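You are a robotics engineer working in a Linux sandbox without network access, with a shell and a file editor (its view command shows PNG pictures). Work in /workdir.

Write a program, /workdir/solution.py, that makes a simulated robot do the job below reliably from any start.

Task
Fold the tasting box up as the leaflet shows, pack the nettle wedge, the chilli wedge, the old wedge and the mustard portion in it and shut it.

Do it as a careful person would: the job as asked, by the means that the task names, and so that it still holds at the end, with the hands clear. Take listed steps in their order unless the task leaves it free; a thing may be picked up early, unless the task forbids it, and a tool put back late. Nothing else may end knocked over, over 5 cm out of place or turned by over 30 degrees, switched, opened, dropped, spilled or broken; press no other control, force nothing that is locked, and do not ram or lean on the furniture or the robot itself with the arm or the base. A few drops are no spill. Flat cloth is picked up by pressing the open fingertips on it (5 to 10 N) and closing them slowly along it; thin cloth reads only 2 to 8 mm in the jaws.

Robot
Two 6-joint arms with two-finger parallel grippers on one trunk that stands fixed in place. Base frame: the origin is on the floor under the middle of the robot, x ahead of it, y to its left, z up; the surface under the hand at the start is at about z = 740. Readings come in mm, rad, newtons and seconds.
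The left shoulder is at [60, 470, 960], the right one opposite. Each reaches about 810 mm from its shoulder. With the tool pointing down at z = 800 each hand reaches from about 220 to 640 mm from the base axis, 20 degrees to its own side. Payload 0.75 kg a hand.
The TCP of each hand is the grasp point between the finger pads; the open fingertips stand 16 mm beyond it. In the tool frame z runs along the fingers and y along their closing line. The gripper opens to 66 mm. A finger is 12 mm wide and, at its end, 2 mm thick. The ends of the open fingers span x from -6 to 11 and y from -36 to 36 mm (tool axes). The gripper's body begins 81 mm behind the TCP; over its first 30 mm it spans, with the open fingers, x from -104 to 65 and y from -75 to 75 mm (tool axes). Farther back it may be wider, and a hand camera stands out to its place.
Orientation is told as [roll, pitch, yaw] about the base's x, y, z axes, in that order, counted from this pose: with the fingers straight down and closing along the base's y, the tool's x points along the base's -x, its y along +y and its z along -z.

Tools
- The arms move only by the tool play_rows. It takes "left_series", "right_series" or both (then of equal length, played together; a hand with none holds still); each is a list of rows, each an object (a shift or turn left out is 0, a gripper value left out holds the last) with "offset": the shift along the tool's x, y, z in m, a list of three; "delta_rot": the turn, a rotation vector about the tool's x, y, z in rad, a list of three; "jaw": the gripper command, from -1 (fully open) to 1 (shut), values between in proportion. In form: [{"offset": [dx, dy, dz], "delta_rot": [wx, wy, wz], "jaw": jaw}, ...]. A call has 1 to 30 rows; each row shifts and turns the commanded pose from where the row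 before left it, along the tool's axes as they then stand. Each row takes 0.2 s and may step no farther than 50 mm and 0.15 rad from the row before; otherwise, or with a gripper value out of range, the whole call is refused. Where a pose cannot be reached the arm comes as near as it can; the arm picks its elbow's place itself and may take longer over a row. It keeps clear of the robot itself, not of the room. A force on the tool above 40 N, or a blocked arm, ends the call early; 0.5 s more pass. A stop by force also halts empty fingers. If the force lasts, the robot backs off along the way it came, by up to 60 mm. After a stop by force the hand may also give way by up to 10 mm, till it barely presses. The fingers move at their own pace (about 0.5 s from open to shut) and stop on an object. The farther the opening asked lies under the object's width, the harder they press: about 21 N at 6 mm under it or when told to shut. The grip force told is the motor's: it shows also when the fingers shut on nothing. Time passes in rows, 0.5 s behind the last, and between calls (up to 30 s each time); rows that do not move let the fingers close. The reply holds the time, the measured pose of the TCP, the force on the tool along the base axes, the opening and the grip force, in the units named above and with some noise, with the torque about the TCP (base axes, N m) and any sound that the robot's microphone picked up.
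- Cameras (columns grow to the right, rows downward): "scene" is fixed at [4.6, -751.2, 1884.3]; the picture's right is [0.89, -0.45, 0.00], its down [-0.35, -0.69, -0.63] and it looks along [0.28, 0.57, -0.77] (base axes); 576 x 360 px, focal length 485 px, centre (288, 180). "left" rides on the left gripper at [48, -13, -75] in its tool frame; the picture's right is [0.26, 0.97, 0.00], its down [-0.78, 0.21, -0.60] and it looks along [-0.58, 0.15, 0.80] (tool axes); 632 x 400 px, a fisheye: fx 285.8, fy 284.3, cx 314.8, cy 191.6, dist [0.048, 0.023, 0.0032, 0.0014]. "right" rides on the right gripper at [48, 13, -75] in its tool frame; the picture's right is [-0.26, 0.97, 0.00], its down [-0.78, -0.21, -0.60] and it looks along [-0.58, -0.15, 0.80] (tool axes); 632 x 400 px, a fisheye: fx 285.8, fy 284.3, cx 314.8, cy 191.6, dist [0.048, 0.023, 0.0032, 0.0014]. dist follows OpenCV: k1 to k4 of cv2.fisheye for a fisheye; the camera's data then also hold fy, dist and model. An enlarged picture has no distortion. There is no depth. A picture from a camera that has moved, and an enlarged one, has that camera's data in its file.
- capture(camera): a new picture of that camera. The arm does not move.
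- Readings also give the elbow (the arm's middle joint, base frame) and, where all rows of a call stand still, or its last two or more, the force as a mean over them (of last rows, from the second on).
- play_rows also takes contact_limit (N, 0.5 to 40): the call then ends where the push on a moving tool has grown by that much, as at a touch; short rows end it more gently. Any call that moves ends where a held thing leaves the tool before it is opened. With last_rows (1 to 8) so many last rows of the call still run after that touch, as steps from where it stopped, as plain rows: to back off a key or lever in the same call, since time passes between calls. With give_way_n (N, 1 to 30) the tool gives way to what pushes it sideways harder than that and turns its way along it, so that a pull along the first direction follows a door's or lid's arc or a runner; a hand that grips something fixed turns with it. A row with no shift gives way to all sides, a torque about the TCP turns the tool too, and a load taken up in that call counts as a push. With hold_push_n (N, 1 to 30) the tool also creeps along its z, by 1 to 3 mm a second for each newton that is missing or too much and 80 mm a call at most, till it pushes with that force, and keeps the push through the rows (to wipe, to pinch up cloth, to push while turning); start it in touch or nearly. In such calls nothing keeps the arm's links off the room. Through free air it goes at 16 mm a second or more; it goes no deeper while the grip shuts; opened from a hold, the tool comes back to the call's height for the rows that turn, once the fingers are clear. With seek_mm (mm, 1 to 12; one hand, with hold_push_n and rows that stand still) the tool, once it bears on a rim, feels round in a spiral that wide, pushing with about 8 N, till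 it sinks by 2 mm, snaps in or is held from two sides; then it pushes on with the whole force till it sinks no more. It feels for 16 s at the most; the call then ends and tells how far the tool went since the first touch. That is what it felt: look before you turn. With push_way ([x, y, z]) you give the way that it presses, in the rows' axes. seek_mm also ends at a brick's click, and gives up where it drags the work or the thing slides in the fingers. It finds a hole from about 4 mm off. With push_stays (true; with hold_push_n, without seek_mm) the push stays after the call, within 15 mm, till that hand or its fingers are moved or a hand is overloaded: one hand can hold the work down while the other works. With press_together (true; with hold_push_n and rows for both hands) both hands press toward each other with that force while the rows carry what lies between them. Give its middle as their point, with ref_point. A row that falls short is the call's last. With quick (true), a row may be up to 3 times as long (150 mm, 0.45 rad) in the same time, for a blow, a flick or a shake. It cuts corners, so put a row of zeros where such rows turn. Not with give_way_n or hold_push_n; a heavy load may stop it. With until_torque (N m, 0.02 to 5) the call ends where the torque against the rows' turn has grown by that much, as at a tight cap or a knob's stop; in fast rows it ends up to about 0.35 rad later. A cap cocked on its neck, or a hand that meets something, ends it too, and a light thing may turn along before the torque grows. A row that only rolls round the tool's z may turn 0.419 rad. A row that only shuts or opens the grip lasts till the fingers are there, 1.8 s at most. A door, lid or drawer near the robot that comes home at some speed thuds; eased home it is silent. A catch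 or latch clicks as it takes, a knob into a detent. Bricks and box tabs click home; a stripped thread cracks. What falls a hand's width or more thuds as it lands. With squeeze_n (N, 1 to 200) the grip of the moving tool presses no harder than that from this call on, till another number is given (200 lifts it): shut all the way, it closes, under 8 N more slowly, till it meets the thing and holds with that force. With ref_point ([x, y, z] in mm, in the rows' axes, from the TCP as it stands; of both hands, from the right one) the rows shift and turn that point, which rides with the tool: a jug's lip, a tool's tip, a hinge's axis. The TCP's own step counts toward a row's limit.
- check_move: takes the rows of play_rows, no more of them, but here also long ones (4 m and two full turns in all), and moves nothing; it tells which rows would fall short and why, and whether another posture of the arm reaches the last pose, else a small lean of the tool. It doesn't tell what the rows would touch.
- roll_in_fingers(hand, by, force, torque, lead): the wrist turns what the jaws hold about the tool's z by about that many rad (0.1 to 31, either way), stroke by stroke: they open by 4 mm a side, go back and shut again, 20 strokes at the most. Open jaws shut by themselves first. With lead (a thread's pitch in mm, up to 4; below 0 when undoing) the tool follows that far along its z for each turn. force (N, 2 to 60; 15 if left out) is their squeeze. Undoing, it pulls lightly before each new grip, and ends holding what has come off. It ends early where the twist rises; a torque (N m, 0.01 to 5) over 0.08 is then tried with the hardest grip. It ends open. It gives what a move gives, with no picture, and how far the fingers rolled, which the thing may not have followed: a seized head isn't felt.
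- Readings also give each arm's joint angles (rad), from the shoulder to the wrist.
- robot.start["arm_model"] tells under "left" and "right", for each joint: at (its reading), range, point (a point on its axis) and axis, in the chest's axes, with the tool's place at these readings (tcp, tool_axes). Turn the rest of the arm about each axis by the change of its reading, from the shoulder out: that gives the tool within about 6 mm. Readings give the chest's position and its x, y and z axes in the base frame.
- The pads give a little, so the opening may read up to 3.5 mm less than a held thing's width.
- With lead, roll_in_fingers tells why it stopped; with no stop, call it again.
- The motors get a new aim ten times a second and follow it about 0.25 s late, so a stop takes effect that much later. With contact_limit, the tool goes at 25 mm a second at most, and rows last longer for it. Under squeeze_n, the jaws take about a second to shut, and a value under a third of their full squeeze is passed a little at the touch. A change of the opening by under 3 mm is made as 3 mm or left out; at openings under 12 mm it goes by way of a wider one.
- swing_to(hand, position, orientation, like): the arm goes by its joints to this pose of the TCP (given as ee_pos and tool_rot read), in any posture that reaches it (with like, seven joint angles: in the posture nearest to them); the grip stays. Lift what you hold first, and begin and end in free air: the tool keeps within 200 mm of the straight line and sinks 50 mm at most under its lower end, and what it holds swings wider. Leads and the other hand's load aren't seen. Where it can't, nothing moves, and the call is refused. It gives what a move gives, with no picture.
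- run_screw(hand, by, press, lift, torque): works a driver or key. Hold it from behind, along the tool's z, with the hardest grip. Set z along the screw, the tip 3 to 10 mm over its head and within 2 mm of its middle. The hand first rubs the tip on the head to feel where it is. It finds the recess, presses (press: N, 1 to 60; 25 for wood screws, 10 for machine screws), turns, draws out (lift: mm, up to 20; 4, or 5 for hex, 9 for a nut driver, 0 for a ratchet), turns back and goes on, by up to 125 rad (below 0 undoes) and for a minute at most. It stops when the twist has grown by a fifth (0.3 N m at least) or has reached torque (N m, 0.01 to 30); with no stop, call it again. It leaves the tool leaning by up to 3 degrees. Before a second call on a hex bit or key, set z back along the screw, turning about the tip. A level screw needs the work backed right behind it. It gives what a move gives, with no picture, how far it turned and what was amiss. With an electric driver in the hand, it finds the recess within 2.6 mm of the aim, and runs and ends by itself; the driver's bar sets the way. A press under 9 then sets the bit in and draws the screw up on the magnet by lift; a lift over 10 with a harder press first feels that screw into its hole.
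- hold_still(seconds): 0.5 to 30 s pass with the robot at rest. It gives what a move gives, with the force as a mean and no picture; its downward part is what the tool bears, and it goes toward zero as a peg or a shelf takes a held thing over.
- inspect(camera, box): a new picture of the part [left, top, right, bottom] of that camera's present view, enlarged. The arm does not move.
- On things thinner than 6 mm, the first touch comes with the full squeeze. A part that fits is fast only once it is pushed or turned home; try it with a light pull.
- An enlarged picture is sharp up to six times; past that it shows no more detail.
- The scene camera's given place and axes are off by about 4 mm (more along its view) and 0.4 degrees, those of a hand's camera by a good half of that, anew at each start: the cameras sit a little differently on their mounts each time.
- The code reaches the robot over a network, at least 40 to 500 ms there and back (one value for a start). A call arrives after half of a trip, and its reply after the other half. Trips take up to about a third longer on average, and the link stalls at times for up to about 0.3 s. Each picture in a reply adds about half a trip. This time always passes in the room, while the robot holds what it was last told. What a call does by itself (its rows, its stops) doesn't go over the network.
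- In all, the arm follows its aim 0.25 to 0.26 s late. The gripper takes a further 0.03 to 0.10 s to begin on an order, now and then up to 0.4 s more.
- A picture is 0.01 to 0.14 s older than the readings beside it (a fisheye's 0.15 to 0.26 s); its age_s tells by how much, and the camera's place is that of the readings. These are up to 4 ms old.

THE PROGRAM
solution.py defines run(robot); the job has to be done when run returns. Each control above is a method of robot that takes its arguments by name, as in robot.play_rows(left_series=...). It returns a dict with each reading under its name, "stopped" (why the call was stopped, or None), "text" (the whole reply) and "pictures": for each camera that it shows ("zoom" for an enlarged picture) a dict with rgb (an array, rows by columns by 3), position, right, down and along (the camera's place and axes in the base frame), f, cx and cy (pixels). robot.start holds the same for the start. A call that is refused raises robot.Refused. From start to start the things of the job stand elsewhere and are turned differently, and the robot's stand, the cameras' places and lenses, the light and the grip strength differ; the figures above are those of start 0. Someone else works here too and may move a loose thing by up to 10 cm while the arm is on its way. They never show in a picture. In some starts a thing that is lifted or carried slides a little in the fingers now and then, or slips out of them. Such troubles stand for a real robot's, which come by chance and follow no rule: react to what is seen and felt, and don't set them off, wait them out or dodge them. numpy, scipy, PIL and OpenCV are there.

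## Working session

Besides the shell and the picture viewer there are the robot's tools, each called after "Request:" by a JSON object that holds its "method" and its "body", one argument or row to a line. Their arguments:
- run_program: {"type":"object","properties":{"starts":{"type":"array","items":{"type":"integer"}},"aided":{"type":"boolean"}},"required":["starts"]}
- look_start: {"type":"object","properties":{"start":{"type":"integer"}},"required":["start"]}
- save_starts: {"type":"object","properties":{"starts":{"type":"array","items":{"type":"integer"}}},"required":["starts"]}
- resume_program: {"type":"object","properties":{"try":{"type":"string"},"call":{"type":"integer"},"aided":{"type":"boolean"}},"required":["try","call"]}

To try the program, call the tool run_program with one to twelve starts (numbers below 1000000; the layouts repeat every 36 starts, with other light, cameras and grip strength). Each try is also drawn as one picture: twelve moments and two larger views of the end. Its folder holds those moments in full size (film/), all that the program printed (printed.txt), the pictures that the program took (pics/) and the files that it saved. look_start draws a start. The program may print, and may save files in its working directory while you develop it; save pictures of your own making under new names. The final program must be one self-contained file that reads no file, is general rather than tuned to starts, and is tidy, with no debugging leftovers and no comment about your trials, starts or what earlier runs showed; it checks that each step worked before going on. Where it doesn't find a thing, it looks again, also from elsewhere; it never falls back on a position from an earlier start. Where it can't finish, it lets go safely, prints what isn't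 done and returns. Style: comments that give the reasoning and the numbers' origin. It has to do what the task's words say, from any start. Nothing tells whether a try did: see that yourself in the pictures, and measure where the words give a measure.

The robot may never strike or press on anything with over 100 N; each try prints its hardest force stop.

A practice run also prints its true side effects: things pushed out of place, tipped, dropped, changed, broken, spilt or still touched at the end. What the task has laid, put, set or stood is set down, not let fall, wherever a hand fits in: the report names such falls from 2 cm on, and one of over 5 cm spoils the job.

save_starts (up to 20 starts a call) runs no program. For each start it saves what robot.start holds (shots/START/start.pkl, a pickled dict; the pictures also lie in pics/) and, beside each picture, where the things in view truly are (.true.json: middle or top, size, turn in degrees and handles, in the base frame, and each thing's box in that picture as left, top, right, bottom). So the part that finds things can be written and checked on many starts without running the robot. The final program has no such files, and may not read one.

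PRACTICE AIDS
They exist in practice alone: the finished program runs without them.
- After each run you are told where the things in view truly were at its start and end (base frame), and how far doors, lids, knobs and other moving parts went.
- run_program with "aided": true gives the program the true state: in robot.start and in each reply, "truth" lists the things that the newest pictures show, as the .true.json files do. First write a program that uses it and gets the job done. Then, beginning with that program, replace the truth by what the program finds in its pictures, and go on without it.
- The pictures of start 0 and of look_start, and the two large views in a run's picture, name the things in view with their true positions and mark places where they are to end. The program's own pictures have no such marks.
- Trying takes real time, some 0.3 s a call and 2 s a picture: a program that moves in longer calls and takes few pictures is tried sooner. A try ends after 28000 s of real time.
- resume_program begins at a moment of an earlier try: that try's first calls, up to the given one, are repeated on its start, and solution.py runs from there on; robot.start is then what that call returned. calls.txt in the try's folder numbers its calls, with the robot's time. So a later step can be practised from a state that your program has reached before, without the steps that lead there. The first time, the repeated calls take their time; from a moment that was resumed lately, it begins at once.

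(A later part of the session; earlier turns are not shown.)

```bash
cd /workdir; cat dev/src/35_box.py dev/src/40_blank.py
```

```text
# ---------------------------------------------------------------------------------------------
# The box as a set of hinged panels
# ---------------------------------------------------------------------------------------------
# The box frame has its origin on the table under the middle of the box's floor. Its u axis
# points away from the robot and v to the robot's left, where the front wall is. The sizes are
# measured in pictures of the flat blank.

CARD = 2.8               # thickness of the card (mm); it hinges about its middle
U, V = vec(1, 0, 0), vec(0, 1, 0)


def crease(origin, out):
    """The frame of a crease: x points out along its flat panel, y along the crease, z up."""
    return pose(origin, np.stack([out, np.cross(UP, out), UP], 1))


class Panel:
    def __init__(self, parent, at, out, corners):
        self.parent = parent
        self.crease = crease((*at, 0), out)
        self.corners = np.c_[corners, np.zeros(len(corners))]
        self.length = ((self.corners - self.crease[:3, 3]) @ out).max()
        edges = np.roll(self.corners, -1, 0) - self.corners
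        self.outward = unit(np.cross(edges, UP))
        self.outward *= np.sign(self.outward[0] @ (self.corners[0] - self.corners.mean(0)))
        self.bounds = (self.outward * self.corners).sum(1)
        # Points every 5 mm along the edges, in the middle of the card, and the ways out from them.
        rim = [(corner + unit(edge) * s + UP * CARD / 2, out)
               for corner, edge, out in zip(self.corners, edges, self.outward)
               for s in np.arange(4, np.linalg.norm(edge) - 3.9, 5)]
        self.rim, self.rim_out = np.reshape(rim, (-1, 2, 3)).transpose(1, 0, 2)
        grid = np.mgrid[-150:150:3.0, -380:220:3.0, CARD / 2:CARD:CARD].reshape(3, -1).T
        self.face = grid[(grid @ self.outward.T < self.bounds).all(1)]


def strip(*half):
    """An outline that is the same on both sides of the v axis."""
    return list(half) + [(-u, v) for u, v in half[::-1]]


PANELS = {
    "floor": Panel(None, (0, 0), V, strip((91.5, -96.5), (91.5, 96.5))),
    "front": Panel("floor", (0, 96.5), V, strip((91.5, 96.5), (91.5, 149.6))),
    "top": Panel("front", (0, 149.6), V, strip((89, 149.6), (89, 156.4))),
    "inner": Panel("top", (0, 156.4), V, strip((89, 156.4), (86.5, 209.4))),
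    "back": Panel("floor", (0, -96.5), -V, strip((91.5, -149.5), (91.5, -96.5))),
    "lid": Panel("back", (0, -149.5), -V, strip((87, -332.7), (87, -149.5))),
    "flap": Panel("lid", (0, -332.7), -V, strip((70.5, -377.3), (82.5, -332.7))),
}
for where, s in (("near", -1), ("far", 1)):
    PANELS[where + " side"] = Panel("floor", (91.5 * s, 0), U * s, np.multiply(
        [(91.5, -93.2), (145, -93.2), (145, 93.2), (91.5, 93.2)], (s, 1)))
    for end, t in (("front", 1), ("back", -1)):
        PANELS[f"{where} {end} ear"] = Panel(where + " side", (118 * s, 93.2 * t), V * t, np.multiply(
            [(94, 93.2), (143.2, 93.2), (143.2, 133.5), (133, 153.5), (94, 153.5)], (s, t)))
    PANELS[where + " tab"] = Panel("inner", (50 * s, 209.4), V, np.multiply(
        [(34, 209.4), (67, 209.4), (66, 212.4), (35, 212.4)], (s, 1)))
    PANELS[where + " wing"] = Panel("lid", (87 * s, -240), U * s, np.multiply(
        [(87, -326), (132.4, -307.6), (132.4, -203), (122, -184), (112, -170), (100, -158),
         (87, -154.3)], (s, 1)))


def folded(angles):
    """For each panel, the move from its place in the flat blank to where the angles put it."""
    moves = {None: np.eye(4)}
    for name, panel in PANELS.items():
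        hinge = panel.crease[:3, 3] + UP * CARD / 2
        moves[name] = moves[panel.parent] @ about(hinge, -panel.crease[:3, 1] * rad(angles.get(name, 0)))
    return moves


class Shape:
    """The box as it stands: its place (x, y, yaw) and the angles of its creases in degrees."""

    def __init__(self, place, angles=()):
        self.place, self.angles = np.array(place, float), dict(angles)
        self.frame = flat(*place)

    def moves(self):
        return {name: self.frame @ move for name, move in folded(self.angles).items() if name}

    def values(self, free):
        return np.r_[self.place[:2], deg(self.place[2]), [self.angles.get(name, 0) for name in free]]

    def with_values(self, free, x):
        return Shape((x[0], x[1], rad(x[2])), {**self.angles, **dict(zip(free, x[3:]))})

    def local(self, place):
        """A place on the table (x, y, yaw) in the box frame."""
        return np.r_[apply(inverse(self.frame), (*place[:2], TABLE))[:2], place[2] - self.place[2]]

    def on_table(self, place):
        return np.r_[apply(self.frame, (*place[:2], 0))[:2], place[2] + self.place[2]]

    def corners(self):
        return np.vstack([apply(move, PANELS[name].corners) for name, move in self.moves().items()])


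# ---------------------------------------------------------------------------------------------
# Fitting the box to pictures, and calibrating the arms and cameras on the flat blank
# ---------------------------------------------------------------------------------------------

def first_hit(moves, eye, points):
    """How far the rays from the eye through the points go before they meet card; else inf."""
    rays = unit(points - eye)
    nearest = np.full(len(rays), np.inf)
    for name, move in moves.items():
        panel, start, way = PANELS[name], apply(inverse(move), eye), rays @ move[:3, :3]
        reach = (CARD / 2 - start[2]) / (way[:, 2] + 1e-9)
        inside = ((start + way * reach[:, None]) @ panel.outward.T < panel.bounds + 0.1).all(1)
        nearest = np.where(inside & (reach > 0), np.minimum(nearest, reach), nearest)
    return nearest


class Contours:
    """The points of the panels' edges that a view should show, and the borders found near them."""

    def __init__(self, view, shape, names=PANELS):
        self.view, moves, eye = view, shape.moves(), view.T[:3, 3]
        parts = []
        for name in names:
            panel, R = PANELS[name], moves[name][:3, :3]
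            middle, out = apply(moves[name], panel.rim), panel.rim_out @ R.T
            along = np.cross(R[:, 2], out)
            across = unit(np.cross(middle - eye, along))
            across *= np.sign((across * out).sum(1))[:, None]
            # Of the card's two faces, the one that lies farther out in the picture makes the contour.
            local = panel.rim + np.sign(across @ R[:, 2])[:, None] * UP * CARD / 2
            parts.append((np.full(len(local), name), local, apply(moves[name], local), along, across,
                          (across * out).sum(1) < 0.12))
        owner, local, X, along, across, edge_on = (np.concatenate(part) for part in zip(*parts))
        depth = np.linalg.norm(X - eye, axis=1)
        behind = np.minimum(*(first_hit(moves, eye, X + d * across) for d in (1, 5))) - depth
        shows = (first_hit(moves, eye, X - 2.5 * across) > depth - 10) & (behind > 18)
        shows &= ~(edge_on & np.isfinite(behind))
        self.owner, self.local, self.on_card = owner[shows], local[shows], np.isfinite(behind[shows])
        X, along, across = X[shows], along[shows], across[shows]
        self.px, self.unhidden = view.project(X), view.unhidden(X)
        self.tangent = view.project(X + along) - self.px
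        self.normal = unit(self.tangent[:, ::-1] * (-1, 1))
        self.normal *= np.sign((self.normal * (view.project(X + across) - self.px)).sum(1))[:, None]

    def borders(self, steps):
        """How sharp a border there is at each step (half pixels) outward from each point.

        Against the table the card shows by its colour; against other card an upright panel
        shows by its shade. Means along the edge smooth out the flutes, 8 mm apart.
        """
        view = self.view
        px = (self.px[:, None, None] + self.normal[:, None, None] * steps[:, None, None]
              + self.tangent[:, None, None] * vec(-2.7, 0, 2.7)[:, None])
        card, green, light = (np.nan_to_num(view.sample(image, px).mean(2))
                              for image in (view.card, view.green, view.light))
        inner, outer = np.s_[:, :-12], np.s_[:, 12:]
        # Grey beyond the card is the floor past the table's edge, unless it is the robot.
        against_table = (card[:, 4:-8] - card[:, 8:-4]) * (
            (green[outer] > 0.65) | (self.unhidden[:, None] & (card[outer] < 0.4) & (light[outer] > 0)))
        against_card = (light[:, 8:-4] - light[:, 4:-8]) * 2 * (card[outer] > 0.65) * (
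            light[outer] - light[inner] > 0.1)
        return np.where(self.on_card[:, None], against_card, against_table) * (card[inner] > 0.65)

    def match(self, reach):
        """Move the pixels onto the borders within so many pixels; drop the points without one."""
        steps = np.arange(-reach - 3, reach + 3.01, 0.5)
        sharp = self.borders(steps)
        rows, best = np.arange(len(sharp)), sharp.argmax(1)
        found = (sharp[rows, best] > 0.15) & (best > 0) & (best < sharp.shape[1] - 1)
        best = np.clip(best, 1, sharp.shape[1] - 2)
        a, b, c = (sharp[rows, best + k] for k in (-1, 0, 1))
        shift = steps[best + 6] + 0.5 * np.clip(0.5 * (a - c) / (a - 2 * b + c - 1e-9), -1, 1)
        self.px = self.px + self.normal * shift[:, None]
        for key in ("owner", "local", "on_card", "px", "normal"):
            setattr(self, key, getattr(self, key)[found])
        self.names, self.index = np.unique(self.owner, return_inverse=True)
        return self

    def misfit(self, moves, T=None):
        """How far (pixels) the model's points lie from the borders found."""
        M = np.reshape([moves[name] for name in self.names], (-1, 4, 4))[self.index]
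        X = np.einsum("nij,nj->ni", M[:, :3, :3], self.local) + M[:, :3, 3]
        # A border of shade may lie on either side of the cut edge, so it counts for less.
        return ((self.view.project(X, T) - self.px) * self.normal).sum(1) / (1 + 1.5 * self.on_card)


def robust_fit(residuals, x, prior, spread, scale, rounds=4):
    """Gauss-Newton with Cauchy weights of the given scale, and a prior on every parameter."""
    x = np.array(x, float)
    for _ in range(rounds):
        r = residuals(x)
        J = np.stack([(residuals(x + d) - r) / 1e-3 for d in np.eye(len(x)) * 1e-3], 1)
        w = 1 / (1 + (r / scale) ** 2) / scale ** 2
        H = J.T @ (J * w[:, None]) + np.diag(1 / spread ** 2)
        x -= np.linalg.solve(H, J.T @ (w * r) + (x - prior) / spread ** 2)
    return x


def search(view, shape, turns):
    """Rough place of the box in a wide view: card inside its outline and table around it."""
    x, y, card = view.on_table(view.card)
    evidence = ((card > 0.65) * 1.0 - (view.on_table(view.green)[2] > 0.65)).astype(np.float32)
    ray = shape.frame[:3, 3] - view.T[:3, 3]
    best = (-np.inf, None)
    for yaw in shape.place[2] + rad(np.arange(-turns, turns + 1, 2)):
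        mask = np.zeros((221, 221), np.uint8)
        for name, move in Shape((0, 0, yaw), shape.angles).moves().items():
            corners = apply(move, PANELS[name].corners)
            shadow = corners - np.outer((corners[:, 2] - TABLE) / ray[2], ray)
            cv2.fillPoly(mask, [np.round(shadow[:, 1::-1] / 4 + 110).astype(np.int32)], 1)
        kernel = (2.0 * mask - cv2.dilate(mask, np.ones((13, 13), np.uint8))).astype(np.float32)
        score = cv2.filter2D(evidence, -1, kernel, borderType=cv2.BORDER_CONSTANT) / mask.sum()
        at = np.unravel_index(score.argmax(), score.shape)
        if score[at] > best[0]:
            best = (score[at], Shape((x[at], y[at], yaw), shape.angles))
    return best


def evidence(view, shape, names):
    """How much speaks for some panels being where the shape has them: the card that they alone
    account for (in patches of 16 pixels), less the background that they would hide, and the points of
    their edges that lie on a border of shade."""
    moves, eye = shape.moves(), view.T[:3, 3]
    others = {name: move for name, move in moves.items() if name not in names}
    total = 0.0
    for name in names:
        X = apply(moves[name], PANELS[name].face)
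        X = X[np.isinf(first_hit(others, eye, X))]
        px = view.project(X)
        area = np.abs(np.linalg.det(np.stack([view.project(X + 3 * moves[name][:3, k]) - px for k in (0, 1)], 1)))
        card = view.sample(view.card, px)
        bare = (view.sample(view.green, px) > 0.65) | (view.unhidden(X) & (card < 0.4))
        total += area / 16 @ ((card > 0.65) * 1.0 - bare)
    contours = Contours(view, shape, names)
    sharp = contours.borders(np.arange(-4.5, 4.6, 0.5)).max(1, initial=0)[contours.on_card]
    return total + (np.clip(sharp / 0.3, 0, 1) - 0.2).sum()


def with_children(name):
    return [name] + [child for other, panel in PANELS.items() if panel.parent == name
                     for child in with_children(other)]


def refine(views, shape, spreads, reaches, names=PANELS):
    """Fit the place and the angles in `spreads`, which tells how far off each may be."""
    free = list(spreads)
    x = prior = shape.values(free)
    for reach in reaches:
        seen = [Contours(view, shape.with_values(free, x), names).match(reach) for view in views]

        def residuals(x):
            moves = shape.with_values(free, x).moves()
            return np.concatenate([contours.misfit(moves) for contours in seen])

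        x = robust_fit(residuals, x, prior, vec(20, 20, 5, *spreads.values()), max(0.5, reach / 6), rounds=3)
    shape = shape.with_values(free, x)
    shape.support = int((np.abs(residuals(x)) < 1).sum())
    return shape


def fit_shape(views, shape, ranges, fixed=()):
    """Fit the box to views. `ranges` gives the lowest and highest angle of the creases just worked."""
    unknown = {child for name in ranges for child in with_children(name)}
    loose = [name for name in {**shape.angles, **ranges} if name not in fixed]
    shape = refine(views, shape, {name: 2.0 for name in loose if name not in unknown}, (24, 12, 6, 3),
                   [name for name in PANELS if name not in unknown])
    # A second round, because an ear is only found once its side is, and helps to find the side.
    for _ in range(1 + (len(ranges) > 1)):
        for name, (low, high) in ranges.items():
            def score(angle):
                trial = Shape(shape.place, {**shape.angles, name: angle})
                return sum(evidence(view, trial, with_children(name)) for view in views)

            shape.angles[name] = max(np.arange(low, high + 1, 3.0), key=score)
    return refine(views, shape, dict.fromkeys(loose, 4.0), (5, 3, 3))


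def lock_on(view, blank):
    """Match the flat blank in a view whose camera may be 20 mm and 6 degrees off its given pose."""
    given, centre = view.T, apply(view.T, (0, 0, 90))     # the errors turn about the fingertips
    x, moves = np.zeros(6), blank.moves()
    for reach in (45, 30, 16, 8, 4, 3):
        view.T = small(x, centre) @ given
        contours = Contours(view, blank).match(reach)
        view.T = given
        if len(contours.px) < 30:
            return None

        def residuals(x):
            return contours.misfit(moves, small(x, centre) @ given)

        x = robust_fit(residuals, x, np.zeros(6), vec(4, 4, 4, 1.5, 1.5, 1.5), max(0.5, reach / 6))
    return contours if np.median(np.abs(residuals(x))) < 0.5 else None


# Spreads of the errors, from the task sheet: joint offsets (degrees), then the arm's foot, the
# hand camera and the scene camera (mm and degrees).
ARM_SPREAD = vec(1, 1, 1, 3, 3, 3, 6, 6, 6, 0.5, 0.5, 0.5, 2.5, 2.5, 5, 0.3, 0.3, 0.3)
SCENE_SPREAD = vec(4, 4, 8, 0.4, 0.4, 0.4)


def adjust(arms, shots, scene, place):
    """Fit all errors and the blank's place to matched outlines.

    `shots` are (hand or None for the scene camera, joints, matched contours). Gives the median
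    misfit of each shot in pixels, the scene camera's pose and the blank's place.
    """
    def unpack(x):
        errors = {"left": x[:18], "right": x[18:36]}
        cameras = [arms[h].camera(q, errors[h]) if h else scene @ small(x[36:42])
                   for h, q, _ in shots]
        return errors, cameras, dict.fromkeys(PANELS, flat(x[42], x[43], rad(x[44])))

    def misfits(x):
        _, cameras, moves = unpack(x)
        return [contours.misfit(moves, T) for T, (_, _, contours) in zip(cameras, shots)]

    prior = np.r_[np.zeros(42), place[:2], deg(place[2])]
    # Neighbouring outline points share their errors, so the priors get the weight of ten.
    spread = np.r_[ARM_SPREAD, ARM_SPREAD, SCENE_SPREAD, 50, 50, 10] / 3
    x = prior.copy()
    for scale in (20, 5, 1.5, 0.6, 0.5):
        x = robust_fit(lambda x: np.concatenate(misfits(x)), x, prior, spread, scale, rounds=2)
    for hand, error in unpack(x)[0].items():
        arms[hand].error = error
    return ([np.median(np.abs(r)) for r in misfits(x)], scene @ small(x[36:42]),
            vec(x[42], x[43], rad(x[44])))
```

```bash
cd /workdir; python3 - <<'E'
from PIL import Image
import glob, numpy as np
D='runs/102_start95/pics/'
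fs=sorted(glob.glob(D+'*.png'), key=lambda f:int(f.split('/')[-1].split('_')[0]))
print([f.split('/')[-1] for f in fs[-22:]])
sel=['790_left','804_left','827_left','851_left','875_left','898_left','922_left','949_left','975_left']
ims=[np.array(Image.open(D+s+'.png').convert('RGB')) for s in sel]
Image.fromarray(np.vstack([np.hstack(ims[i:i+3]) for i in range(0,9,3)])).save('dev/v.png')
E
awk 'NR>=700 && NR<=830' runs/102_start95/calls.txt | tr '\n' ';'; grep -c capture runs/102_start95/calls.txt
```

```text
['898_left.png', '899_right.png', '922_left.png', '923_right.png', '949_left.png', '950_right.png', '975_left.png', '976_right.png', '1000_left.png', '1001_right.png', '1024_left.png', '1025_right.png', '1048_left.png', '1049_right.png', '1075_left.png', '1076_right.png', '1101_left.png', '1102_right.png', '1127_left.png', '1128_right.png', '1149_left.png', '1150_right.png']
700 1383.9 s play_rows;701 1386.2 s play_rows;702 1389.4 s play_rows;703 1395.9 s play_rows;704 1397.1 s hold_still;705 1397.3 s capture;706 1397.5 s capture;707 1401.5 s play_rows;708 1404.0 s play_rows;709 1405.2 s hold_still;710 1405.4 s capture;711 1411.5 s play_rows;712 1412.5 s play_rows;713 1413.6 s play_rows;714 1414.7 s play_rows;715 1415.8 s play_rows;716 1416.8 s play_rows;717 1418.0 s hold_still;718 1418.2 s capture;719 1419.5 s play_rows;720 1420.5 s play_rows;721 1421.6 s play_rows;722 1422.7 s play_rows;723 1423.8 s play_rows;724 1425.0 s play_rows;725 1428.9 s play_rows;726 1434.4 s play_rows;727 1435.5 s play_rows;728 1436.5 s play_rows;729 1438.8 s play_rows;730 1441.9 s play_rows;731 1448.6 s play_rows;732 1449.8 s hold_still;733 1449.9 s capture;734 1450.2 s capture;735 1454.2 s play_rows;736 1456.6 s play_rows;737 1457.8 s hold_still;738 1458.0 s capture;739 1462.6 s play_rows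;740 1464.0 s play_rows;741 1466.1 s play_rows;742 1469.0 s play_rows;743 1471.4 s play_rows;744 1475.3 s play_rows;745 1476.5 s hold_still;746 1476.6 s capture;747 1476.9 s capture;748 1483.9 s play_rows;749 1485.6 s play_rows;750 1486.7 s play_rows;751 1487.7 s play_rows;752 1490.4 s play_rows;753 1497.0 s play_rows;754 1498.5 s play_rows;755 1499.5 s play_rows;756 1500.6 s play_rows;757 1501.7 s play_rows;758 1503.6 s play_rows;759 1504.8 s play_rows;760 1511.5 s play_rows;761 1513.4 s play_rows;762 1516.5 s play_rows;763 1518.4 s play_rows;764 1520.7 s play_rows;765 1521.7 s play_rows;766 1525.0 s play_rows;767 1531.7 s play_rows;768 1532.9 s hold_still;769 1533.0 s capture;770 1533.3 s capture;771 1540.6 s play_rows;772 1542.3 s play_rows;773 1543.3 s play_rows;774 1546.0 s play_rows;775 1552.5 s play_rows;776 1554.0 s play_rows;777 1555.0 s play_rows;778 1556.1 s play_rows;779 1557.2 s play_rows;780 1558.2 s play_rows;781 1560.1 s play_rows;782 1561.4 s play_rows;783 1568.1 s play_rows;784 1569.9 s play_rows;785 1573.0 s play_rows;786 1574.9 s play_rows;787 1577.2 s play_rows;788 1578.2 s play_rows;789 1581.6 s play_rows;790 1588.3 s play_rows;791 1589.5 s hold_still;792 1589.7 s capture;793 1590.0 s capture;794 1597.3 s play_rows;795 1599.0 s play_rows;796 1600.0 s play_rows;797 1602.7 s play_rows;798 1609.2 s play_rows;799 1610.7 s play_rows;800 1611.7 s play_rows;801 1612.8 s play_rows;802 1613.9 s play_rows;803 1615.0 s play_rows;804 1616.8 s play_rows;805 1618.1 s play_rows;806 1624.8 s play_rows;807 1626.7 s play_rows;808 1629.8 s play_rows;809 1632.1 s play_rows;810 1634.4 s play_rows;811 1635.6 s play_rows;812 1638.9 s play_rows;813 1645.6 s play_rows;814 1646.8 s hold_still;815 1646.9 s capture;816 1647.2 s capture;817 1654.5 s play_rows;818 1656.2 s play_rows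;819 1657.3 s play_rows;820 1660.0 s play_rows;821 1666.4 s play_rows;822 1667.9 s play_rows;823 1669.0 s play_rows;824 1670.0 s play_rows;825 1671.1 s play_rows;826 1672.2 s play_rows;827 1674.3 s play_rows;828 1675.6 s play_rows;829 1682.2 s play_rows;830 1684.1 s play_rows;148
```

View /workdir/dev/v.png

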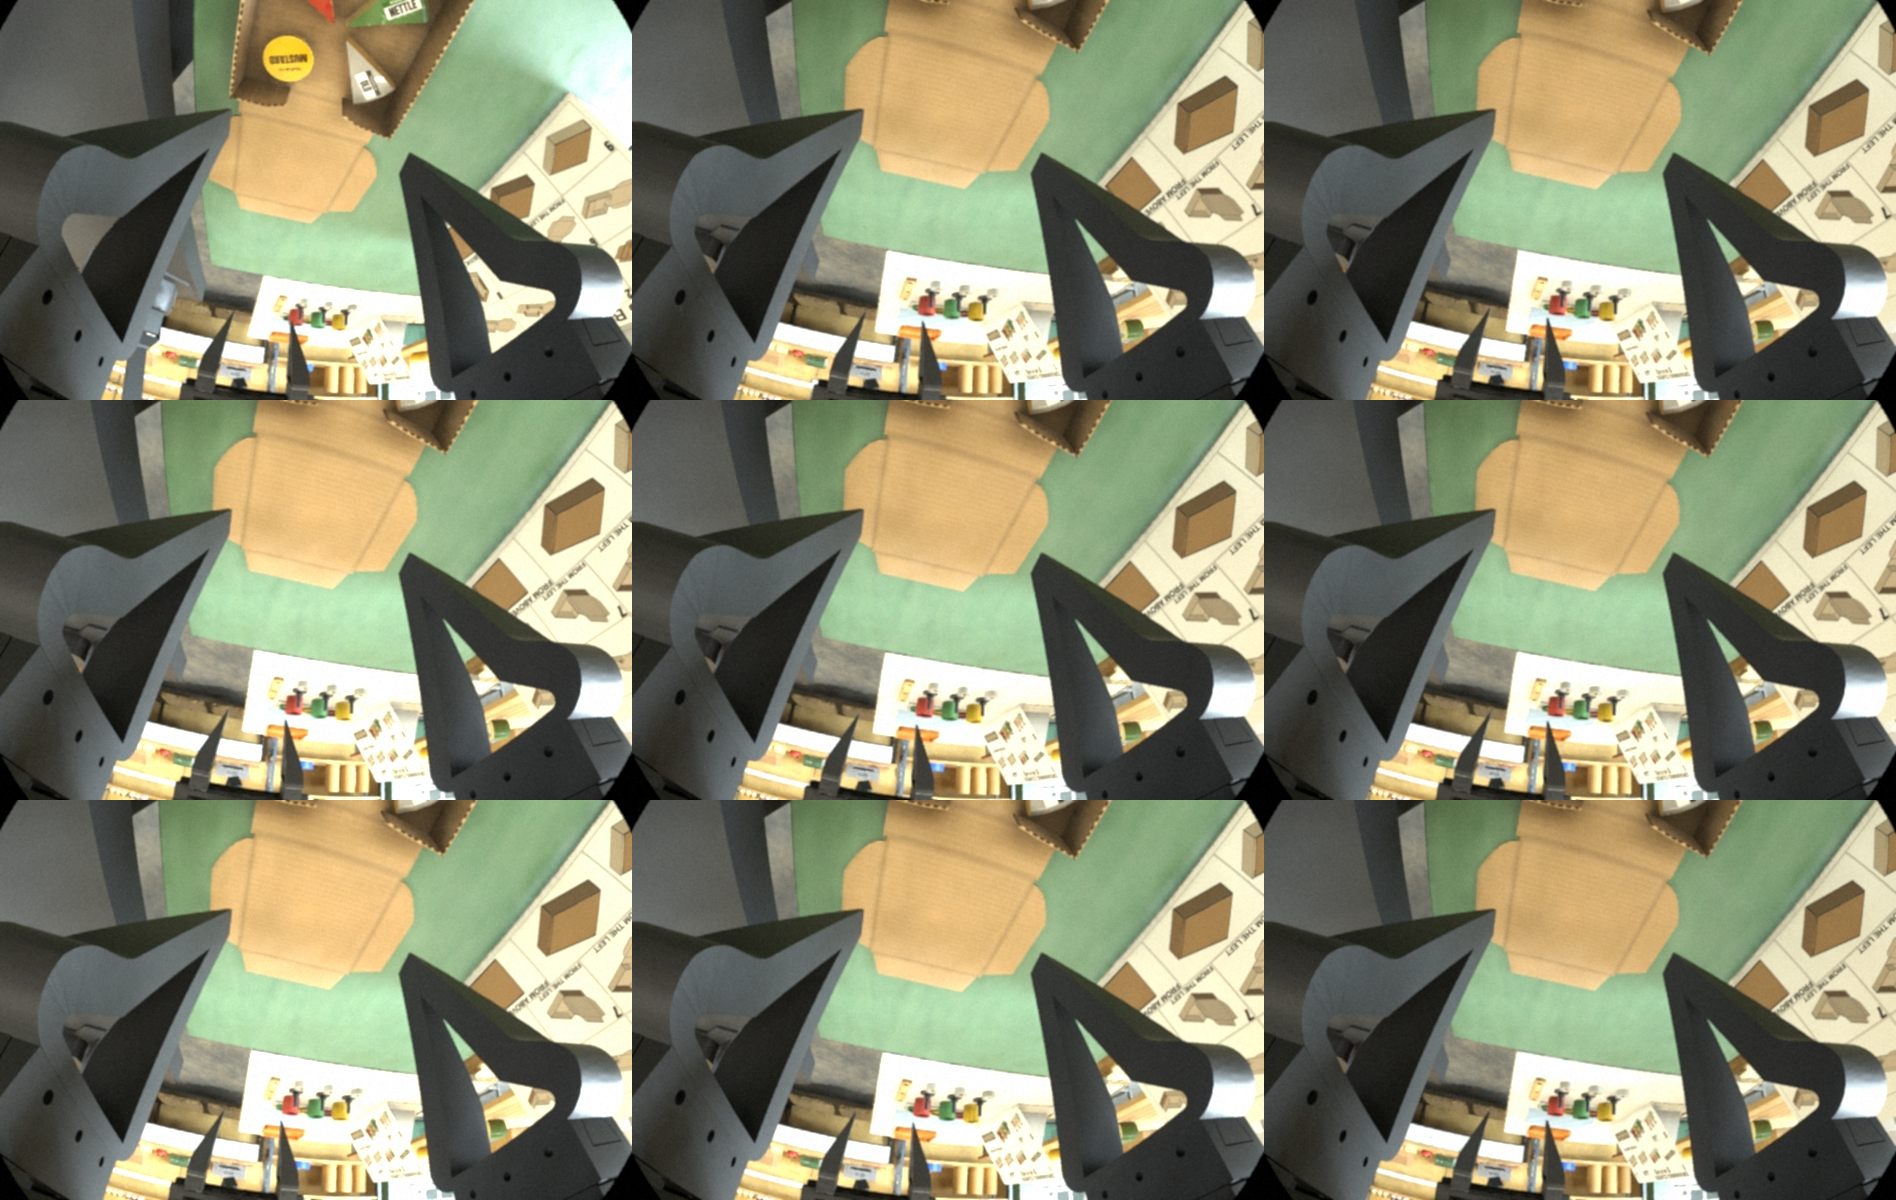

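```bash
cd /workdir; ls runs | grep -E '^(092|094)' | tr '\n' ' '; for d in runs/094_start*; do echo "== $d"; awk '/CHECKPOINT pack/{f=1} /CHECKPOINT wings/{f=0} f' $d/log.txt | grep -E '^SEE' | sed -E 's/.* n[0-9]+ //' | grep -oE '(fW|nW|FL)=[-0-9]+(\([-0-9]+\))?' | awk '{k=substr($0,1,2); if(last[k]!=$0){printf "%s ", $0}; last[k]=$0} END{print ""}' | cut -c1-260; done; awk '/CHECKPOINT pack/{f=1} /CHECKPOINT wings/{f=0} f' runs/094_start67/log.txt | cut -c1-200 | head -40
```

```text
092_start48 092_start56 092_start58 092_start63 092_start64 092_start65 092_start66 092_start67 092_start68 092_start69 092_start70 092_start71 094_start53 094_start63 094_start64 094_start67 094_start68 094_start72 094_start73 094_start74 094_start75 094_start76 094_start77 094_start78 == runs/094_start53
fW=11(11) fW=94(92) nW=14(16) fW=95(92) nW=92(92) FL=15(16) FL=69(71) 
== runs/094_start63
fW=11(12) fW=19(21) fW=96(94) fW=95(94) nW=14(16) fW=96(94) nW=91(92) fW=95(94) FL=17(16) fW=96(94) nW=90(92) FL=69(71) 
== runs/094_start64
fW=1(1) fW=2(2) fW=13(13) fW=93(92) nW=13(15) nW=92(93) FL=14(15) FL=69(71) 
== runs/094_start67
fW=13(14) fW=96(93) fW=95(93) nW=15(16) nW=107(92) nW=108(92) FL=17(16) fW=96(93) nW=109(92) FL=69(72) 
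== runs/094_start68
fW=7(7) fW=17(16) fW=94(92) nW=14(15) nW=92(92) FL=15(16) FL=69(72) 
== runs/094_start72
fW=5(4) fW=16(16) fW=95(93) fW=94(93) nW=15(16) fW=95(93) nW=92(92) FL=17(16) FL=76(73) 
== runs/094_start73
fW=6(5) fW=14(14) fW=93(92) nW=7(5) nW=16(18) fW=94(92) nW=92(91) FL=14(15) FL=69(72) 
== runs/094_start74
fW=8(9) fW=16(16) fW=94(93) nW=14(15) nW=92(93) fW=95(93) FL=16(16) fW=94(93) FL=69(72) 
== runs/094_start75
fW=7(7) fW=17(18) fW=95(94) nW=13(17) nW=92(93) fW=96(94) nW=93(93) FL=15(16) nW=92(93) FL=69(72) 
== runs/094_start76
fW=13(12) fW=94(93) nW=14(16) fW=95(93) nW=92(93) FL=17(16) FL=76(72) 
== runs/094_start77

== runs/094_start78
fW=2(1) fW=11(10) fW=94(93) nW=15(16) fW=95(93) nW=94(93) FL=16(16) FL=70(72) 
CHECKPOINT pack call 710
SEE 719 [400.8 144.2  -0.4] n435 fS=91(90) fBE=97(93) nS=91(89) nBE=94(91) FW=93(90) box [406.0, 145.0, 741.0] -1 t0 
  edge: in(-10.6,4.5) out(45.8,0.7) g3 F[-5.5 -0.7 -3.9] nBE=91 fBE=93
  top 30: in(-2.5,3.8) out(33.8,24.5) g12 F[ -4.7   0.2 -21.7] nBE=91 fBE=93 fW=33
  back: in(-2.0,3.5) out(38.8,12.2) g12 F[  0.8   1.8 -12.6] nBE=91 fBE=93 fW=15
SEE 744 [402.8 142.7  -1.9] n429 fS=90(90) fBE=96(93) nS=92(89) nBE=94(91) FW=92(90) fW=13(14) box [409.0, 144.0, 741.0] -2 t0 
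  top: in(-91.8,27.3) out(-26.1,21.4) g1 F[-2.7  0.1 -6.7] nS=89 nBE=91 fBE=93 fW=145
  held 158 f6: in(-97.5,23.5) out(-32.0,16.9) g0 F[-0.2  2.6 -7.7] nS=89 nBE=91 fBE=93 fW=156
SEE 777 [403.1 142.1  -2. ] n427 fS=91(90) fBE=97(93) nS=91(89) nBE=95(91) FW=92(90) fW=96(93) box [409.0, 144.0, 741.0] -2 t0 
  edge: in(-13.2,3.4) out(43.2,-0.7) g2 F[-3.7 -0.6 -3.2] nBE=91 fBE=93
  top 30: in(-6.8,3.5) out(34.0,27.4) g8 F[ -4.2  -1.  -23.3] nBE=91 fBE=93 nW=38
  back: in(0.4,3.0) out(41.5,12.2) g13 F[ -3.6  -2.4 -13.8] nBE=91 fBE=93 nW=16
SEE 797 [403.3 142.4  -2. ] n383 fS=91(90) fBE=97(93) nS=90(89) nBE=93(91) FW=94(90) fW=95(93) nW=15(16) box [409.0, 143.0, 741.0] -2 t0 
  top: in(-94.6,22.2) out(-28.9,15.6) g0 F[-3.1 -1.1 -4.4] fBE=93 nW=152
  held 158 f4: in(-96.0,22.3) out(-30.3,15.6) g0 F[-1.6  0.4 -2.9] fBE=93 nW=154
SEE 825 [402.7 142.6  -1.7] n375 fS=90(90) fBE=95(93) nS=90(89) nBE=94(91) FW=86(90) fW=95(93) nW=107(92) box [409.0, 143.0, 741.0] -2 t0 
  edge: in(-11.5,3.7) out(44.5,-0.2) g3 F[-4.3 -0.5 -3.1] nW=92
  top 30: in(-6.3,3.4) out(35.1,27.4) g8 F[ -3.2  -0.6 -22.5] nW=92 FL=38
  back: in(1.4,2.7) out(42.4,12.0) g12 F[ -2.9   0.9 -12.5] nW=92 FL=16
SEE 848 [402.9 142.6  -1.8] n369 fS=91(90) fBE=96(93) nS=91(89) nBE=92(91) FW=93(90) fW=95(93) nW=108(92) FL=17(16) box [409.0, 143.0, 741.0] -2 t0 
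  top: in(-16.4,28.0) out(-16.4,28.0) g26 F[-3.1 -1.   0. ] fBE=93 nW=92 FL=122
  held 127 f3: in(-17.5,28.2) out(-17.5,28.2) g25 F[ 0.8 -3.7  3.4] fBE=93 nW=92 FL=123
SEE 874 [403.1 144.7  -1.5] n410 fS=91(90) fBE=94(93) nS=91(89) nBE=92(91) FW=95(90) fW=96(93) nW=109(92) FL=69(72) box [408.0, 144.0, 741.0] -2 t0 
```

```bash
cd /workdir; for s in 64 78 72 73 68 75 74 53 76; do echo == $s; awk '/CHECKPOINT pack/{f=1} /CHECKPOINT wings/{f=0} f' runs/094_start$s/log.txt | grep -E 'edge|top 30|back:|top 2' | sed -E 's/(nS|nBE|fBE|fS|FW)=[0-9]+//g' | cut -c1-110 | head -9; done; for s in 64 78 72; do echo == $s sides;  awk '/CHECKPOINT prepare/{f=1} /CHECKPOINT sides/{f=0} f' runs/094_start$s/log.txt | grep -E 'edge|top 30|back:|top 2' | cut -c1-110; done
```

```text
== 64
  edge: in(-10.0,3.7) out(46.0,-0.2) g1 F[-5.9 -0.7 -3.2] 
  top 30: in(-9.8,3.0) out(19.0,18.9) g0 F[  5.3   3.7 -26.3] 
  back: in(-9.5,2.5) out(24.6,9.2) g2 F[  8.6   4.3 -16.4] 
  edge: in(-9.1,3.7) out(47.0,-0.2) g1 F[-6.2 -0.5 -3.2] 
  top 30: in(-9.2,3.0) out(20.0,19.0) g0 F[  6.8   5.  -27.6] 
  back: in(-8.8,2.6) out(23.5,8.7) g2 F[ 10.6   5.9 -17.9] 
  edge: in(-11.9,3.8) out(44.6,-0.1) g2 F[-4.7 -0.3 -3.9] 
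  top 30: in(-4.0,3.7) out(31.8,24.5) g11 F[ -4.6  -0.  -21.6]  fW=35
  back: in(1.7,4.6) out(37.5,12.2) g7 F[ -1.9   0.2 -10.9]  fW=17
== 78
  edge: in(-8.2,4.8) out(48.1,0.7) g2 F[-7.9 -2.1 -2.6] 
  top 30: in(-9.0,3.4) out(19.8,19.2) g0 F[  7.2   4.8 -28. ] 
  back: in(-8.7,3.3) out(25.2,9.8) g2 F[ 10.6   5.8 -18.4] 
  edge: in(-10.7,4.6) out(45.2,0.8) g2 F[-5.1 -0.5 -4.3]  
  top 30: in(-4.9,4.6) out(31.2,25.2) g13 F[  0.6   3.9 -26.4]   fW=33
  back: in(1.0,4.9) out(36.7,12.5) g8 F[  1.5   3.  -13.9]   fW=15
  edge: in(-10.1,4.0) out(46.2,-0.1) g2 F[-5.9 -1.7 -5.8]  
  top 30: in(-7.8,3.2) out(34.6,27.7) g10 F[ -2.5  -0.3 -22.6]   nW=39
  back: in(1.1,2.8) out(42.4,12.2) g13 F[ -2.2  -1.6 -12.6]   nW=16
== 72
  edge: in(-11.5,3.7) out(45.0,-0.3) g2 F[-5.1 -0.5 -3.6]  
  top 30: in(-10.1,3.2) out(17.4,18.4) g0 F[  4.7   3.3 -25.6]   fW=4
  back: in(-10.4,2.4) out(22.4,8.7) g1 F[  9.1   4.7 -16.5]   fW=4
  edge: in(-10.8,3.9) out(45.3,-0.3) g1 F[-5.6 -0.8 -3.3]  
  top 30: in(-5.2,3.9) out(32.0,25.3) g8 F[ -0.7   2.8 -25. ]   fW=38
  back: in(-1.4,3.9) out(36.6,11.8) g13 F[  2.1   3.  -13.7]   fW=19
  edge: in(-12.7,3.7) out(43.8,-0.3) g2 F[-5.  -3.2 -6.3]  
  top 30: in(-7.5,3.3) out(34.2,27.8) g8 F[ -4.6  -3.5 -25. ]   nW=39
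  back: in(0.6,2.8) out(41.7,12.2) g13 F[ -3.9  -4.5 -15.3]   nW=16
== 73
  edge: in(-11.5,2.7) out(44.5,-1.2) g2 F[-5.4 -0.8 -2.7]  
  top 27: in(-6.9,2.1) out(23.1,16.9) g0 F[  0.7   2.2 -23.4]   fW=5
  back: in(-7.4,1.5) out(27.1,7.7) g1 F[  6.    4.  -14.5]   fW=5
  edge: in(-11.5,3.1) out(44.9,-1.0) g2 F[-5.6 -1.  -2.8]  
  top 27: in(-3.0,2.6) out(34.8,21.8) g8 F[ -6.5  -1.2 -19.6]   fW=35
  back: in(2.5,4.0) out(38.4,10.9) g7 F[ -2.7  -0.4 -10.1]   fW=20
  edge: in(-12.9,2.5) out(43.8,-1.5) g3 F[-3.6 -0.4 -1.8] 
  top 30: in(-10.6,1.9) out(20.2,19.2) g0 F[  1.8   3.2 -14.4]  nW=5
  back: in(-8.1,1.6) out(26.0,8.6) g1 F[ 3.7  0.4 -6.1]  nW=5
== 68
  edge: in(-10.6,3.9) out(45.6,-0.1) g1 F[-5.2 -0.3 -3.7]  
  top 30: in(-9.2,3.0) out(19.1,18.7) g0 F[  4.6   3.7 -25.7]   fW=7
  back: in(-9.1,2.7) out(24.8,9.2) g1 F[  8.5   4.7 -16.5]   fW=7
  edge: in(-11.9,4.0) out(44.1,-0.3) g2 F[-4.4 -0.1 -4.1]  
  top 30: in(-5.1,3.6) out(31.0,24.2) g12 F[ -3.4   0.8 -22.5]   fW=39
  back: in(-0.8,4.7) out(36.1,12.4) g11 F[  0.5   1.9 -12.9]   fW=22
  edge: in(-11.6,3.4) out(45.2,-0.7) g3 F[-4.6 -0.4 -3.4]  
  top 30: in(-2.5,3.1) out(36.3,26.2) g8 F[ -4.7  -1.1 -22.4]   nW=37
  back: in(3.0,2.7) out(42.9,11.8) g11 F[ -3.4  -2.  -13. ]   nW=16
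== 75
  edge: in(-10.6,4.5) out(45.7,0.8) g2 F[-4.6  0.3 -4.7]  
  top 27: in(-4.5,3.9) out(23.8,17.9) g0 F[  1.3   2.5 -24.6]   fW=7
  back: in(-4.4,3.3) out(28.2,9.2) g0 F[  5.8   3.7 -15.3]   fW=7
  edge: in(-10.3,4.7) out(46.0,0.8) g2 F[-5.2 -0.2 -4.4]  
  top 27: in(-5.5,4.6) out(36.4,26.2) g9 F[ -3.4   0.  -23.7]   fW=42
  back: in(-1.2,3.8) out(40.0,11.8) g11 F[ -0.7   0.4 -11.6]   fW=21
  edge: in(-12.9,3.1) out(43.7,-0.9) g2 F[-4.  -1.2 -3.4]  
  top 30: in(-8.5,4.4) out(33.6,29.1) g7 F[ -4.   -2.4 -25.5]   nW=41
  back: in(0.8,3.5) out(42.1,12.8) g11 F[ -4.   -3.7 -15.5]   nW=17
== 74
  edge: in(-10.4,4.5) out(45.9,0.5) g2 F[-5.2 -0.3 -4.2]  
  top 30: in(-0.7,3.9) out(29.4,21.1) g0 F[ -5.2  -0.6 -20.1]   fW=11
  back: in(-0.5,3.3) out(31.0,9.8) g0 F[-1.3 -2.1 -9.3]   fW=8
  edge: in(-9.8,4.6) out(46.5,0.6) g1 F[-6.1 -1.  -3.7]  
  top 27: in(-1.5,4.2) out(35.6,23.3) g14 F[ -5.6  -1.  -21.2]   fW=38
  back: in(1.5,5.1) out(39.7,12.5) g7 F[ -1.4  -0.2 -11.7]   fW=23
  edge: in(-12.0,4.3) out(45.2,0.0) g3 F[-4.1  1.2 -2.8]  
  top 30: in(0.5,4.0) out(36.6,25.5) g10 F[ -5.1   0.3 -22. ]   nW=34
  back: in(1.6,3.6) out(42.5,12.9) g14 F[ -2.7  -0.7 -13.2]   nW=16
== 53
  edge: in(-10.8,3.6) out(45.5,-0.6) g1 F[-5.5 -0.6 -3.3]  
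  top 30: in(-4.1,3.3) out(24.1,19.2) g0 F[  1.    3.2 -24.2]   fW=11
  back: in(-4.3,2.5) out(29.0,9.2) g0 F[  5.9   4.5 -15.1]   fW=11
  edge: in(-12.1,3.2) out(44.6,-0.7) g3 F[-5.3 -3.2 -5.8] 
  top 30: in(-9.6,3.2) out(34.0,28.6) g8 F[ -3.7  -3.3 -25.2]  nW=40
  back: in(1.4,2.3) out(42.6,11.9) g10 F[ -4.   -4.6 -15. ]  nW=16
  edge: in(-12.3,3.3) out(43.7,-0.6) g4 F[-4.7  1.5 -4.2]  
  top 30: in(-6.4,3.3) out(34.2,27.3) g8 F[ -4.5   2.1 -24. ]   FL=38
  back: in(0.6,2.3) out(41.6,11.6) g11 F[ -3.7   3.1 -13.7]   FL=16
== 76
  edge: in(-9.9,4.5) out(46.5,0.6) g2 F[-6.  -0.9 -3.7] 
  top 30: in(-3.7,3.5) out(26.7,20.7) g0 F[ -1.4   0.9 -22.4]  fW=13
  back: in(-3.4,3.0) out(28.6,9.3) g1 F[  5.4   3.6 -14.6]  fW=12
  edge: in(-12.5,4.1) out(43.7,-0.0) g3 F[-3.6  1.  -2.6]   IW=89
  top 30: in(-10.3,3.4) out(33.2,28.5) g9 F[ -2.4   1.  -22.4]   IW=89 nW=40
  back: in(0.5,3.0) out(41.7,12.1) g11 F[ -2.8  -0.3 -12. ]   IW=89 nW=16
  edge: in(-12.7,4.0) out(42.9,0.2) g3 F[-4.4  1.2 -4.7]   IW=89
  top 30: in(-6.6,3.4) out(33.5,27.3) g10 F[ -4.1   1.1 -23.4]   IW=89 FL=38
  back: in(-0.2,2.9) out(41.0,12.4) g13 F[ -3.8   2.9 -14.3]   IW=89 FL=16
== 64 sides
  edge: in(-10.2,4.5) out(55.5,0.1) g0 F[-7.4  2.1 -2.5] 
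  top 30: in(-10.9,3.2) out(26.4,23.6) g0 F[  7.8  -4.7 -28.4] 
  back: in(-10.7,2.7) out(30.0,10.1) g3 F[ 11.9  -5.9 -18.3] 
  edge: in(-12.1,4.7) out(53.6,0.1) g0 F[-5.4  1.  -3.7] 
  top 30: in(-7.0,3.8) out(39.2,30.2) g6 F[ -3.    0.2 -22.9] fS=34
  back: in(-4.9,2.5) out(35.1,10.0) g1 F[  5.4  -3.2 -14. ] fS=11
  edge: in(-11.9,4.9) out(53.8,-0.0) g1 F[-5.   0.9 -4.9] 
  top 30: in(-4.2,3.6) out(42.4,30.9) g6 F[ -3.8   0.7 -22.8] nS=36
  back: in(1.8,3.1) out(50.6,14.0) g13 F[ -2.9   1.9 -13.3] nS=14
== 78 sides
  edge: in(-12.8,4.2) out(53.1,-0.8) g0 F[-5.7  1.5 -2.7] 
  top 30: in(-7.9,3.4) out(29.8,24.6) g0 F[ -1.2   0.5 -21.9] fS=7
  back: in(-7.9,2.6) out(32.0,10.3) g1 F[  5.5  -1.8 -13.6] fS=7
  edge: in(-12.5,3.9) out(53.4,-1.1) g1 F[-6.   1.6 -2.5] 
  top 30: in(-3.9,4.2) out(38.7,28.9) g9 F[ -5.5   1.4 -20.9] fS=38
  back: in(-1.2,4.1) out(44.2,13.7) g11 F[ -0.5  -0.1 -11.4] fS=19
  edge: in(-13.6,4.9) out(52.3,0.3) g0 F[-4.3  1.2 -5.1] 
  top 30: in(-6.2,3.6) out(41.8,31.8) g6 F[ -4.2   1.9 -24.1] nS=37
  back: in(2.5,3.9) out(49.9,14.9) g12 F[ -4.2   3.6 -16.3] nS=15
== 72 sides
  edge: in(-10.3,5.6) out(55.6,1.1) g0 F[-5.7  0.5 -4.3] 
  top 30: in(-10.9,4.3) out(26.4,24.9) g0 F[  9.8  -6.7 -30.8] 
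  back: in(-10.3,3.7) out(30.3,11.5) g3 F[ 12.8  -7.2 -20.2] 
  edge: in(-12.5,5.5) out(53.5,1.0) g0 F[-4.4  0.2 -4.8] 
  top 30: in(-4.9,3.9) out(32.0,24.4) g0 F[  3.   -5.  -26.4] fS=8
  back: in(-4.3,3.6) out(35.2,11.4) g0 F[  6.6  -4.6 -15.9] fS=7
  edge: in(-11.8,5.6) out(54.1,0.9) g0 F[-5.5  1.1 -4.1] 
  top 30: in(-2.9,5.3) out(39.1,29.7) g10 F[ -4.2   0.7 -22.4] fS=38
  back: in(1.4,6.1) out(45.6,15.6) g9 F[ -0.8   0.1 -12.5] fS=21
  edge: in(-9.5,5.2) out(56.4,0.9) g0 F[-6.3  0.5 -6. ] 
  top 30: in(-10.4,4.6) out(26.7,25.5) g0 F[  3.8  -3.8 -16.2] nS=9
  back: in(-7.7,3.9) out(32.2,11.9) g1 F[ 6.2 -1.9 -6.4] nS=9
```

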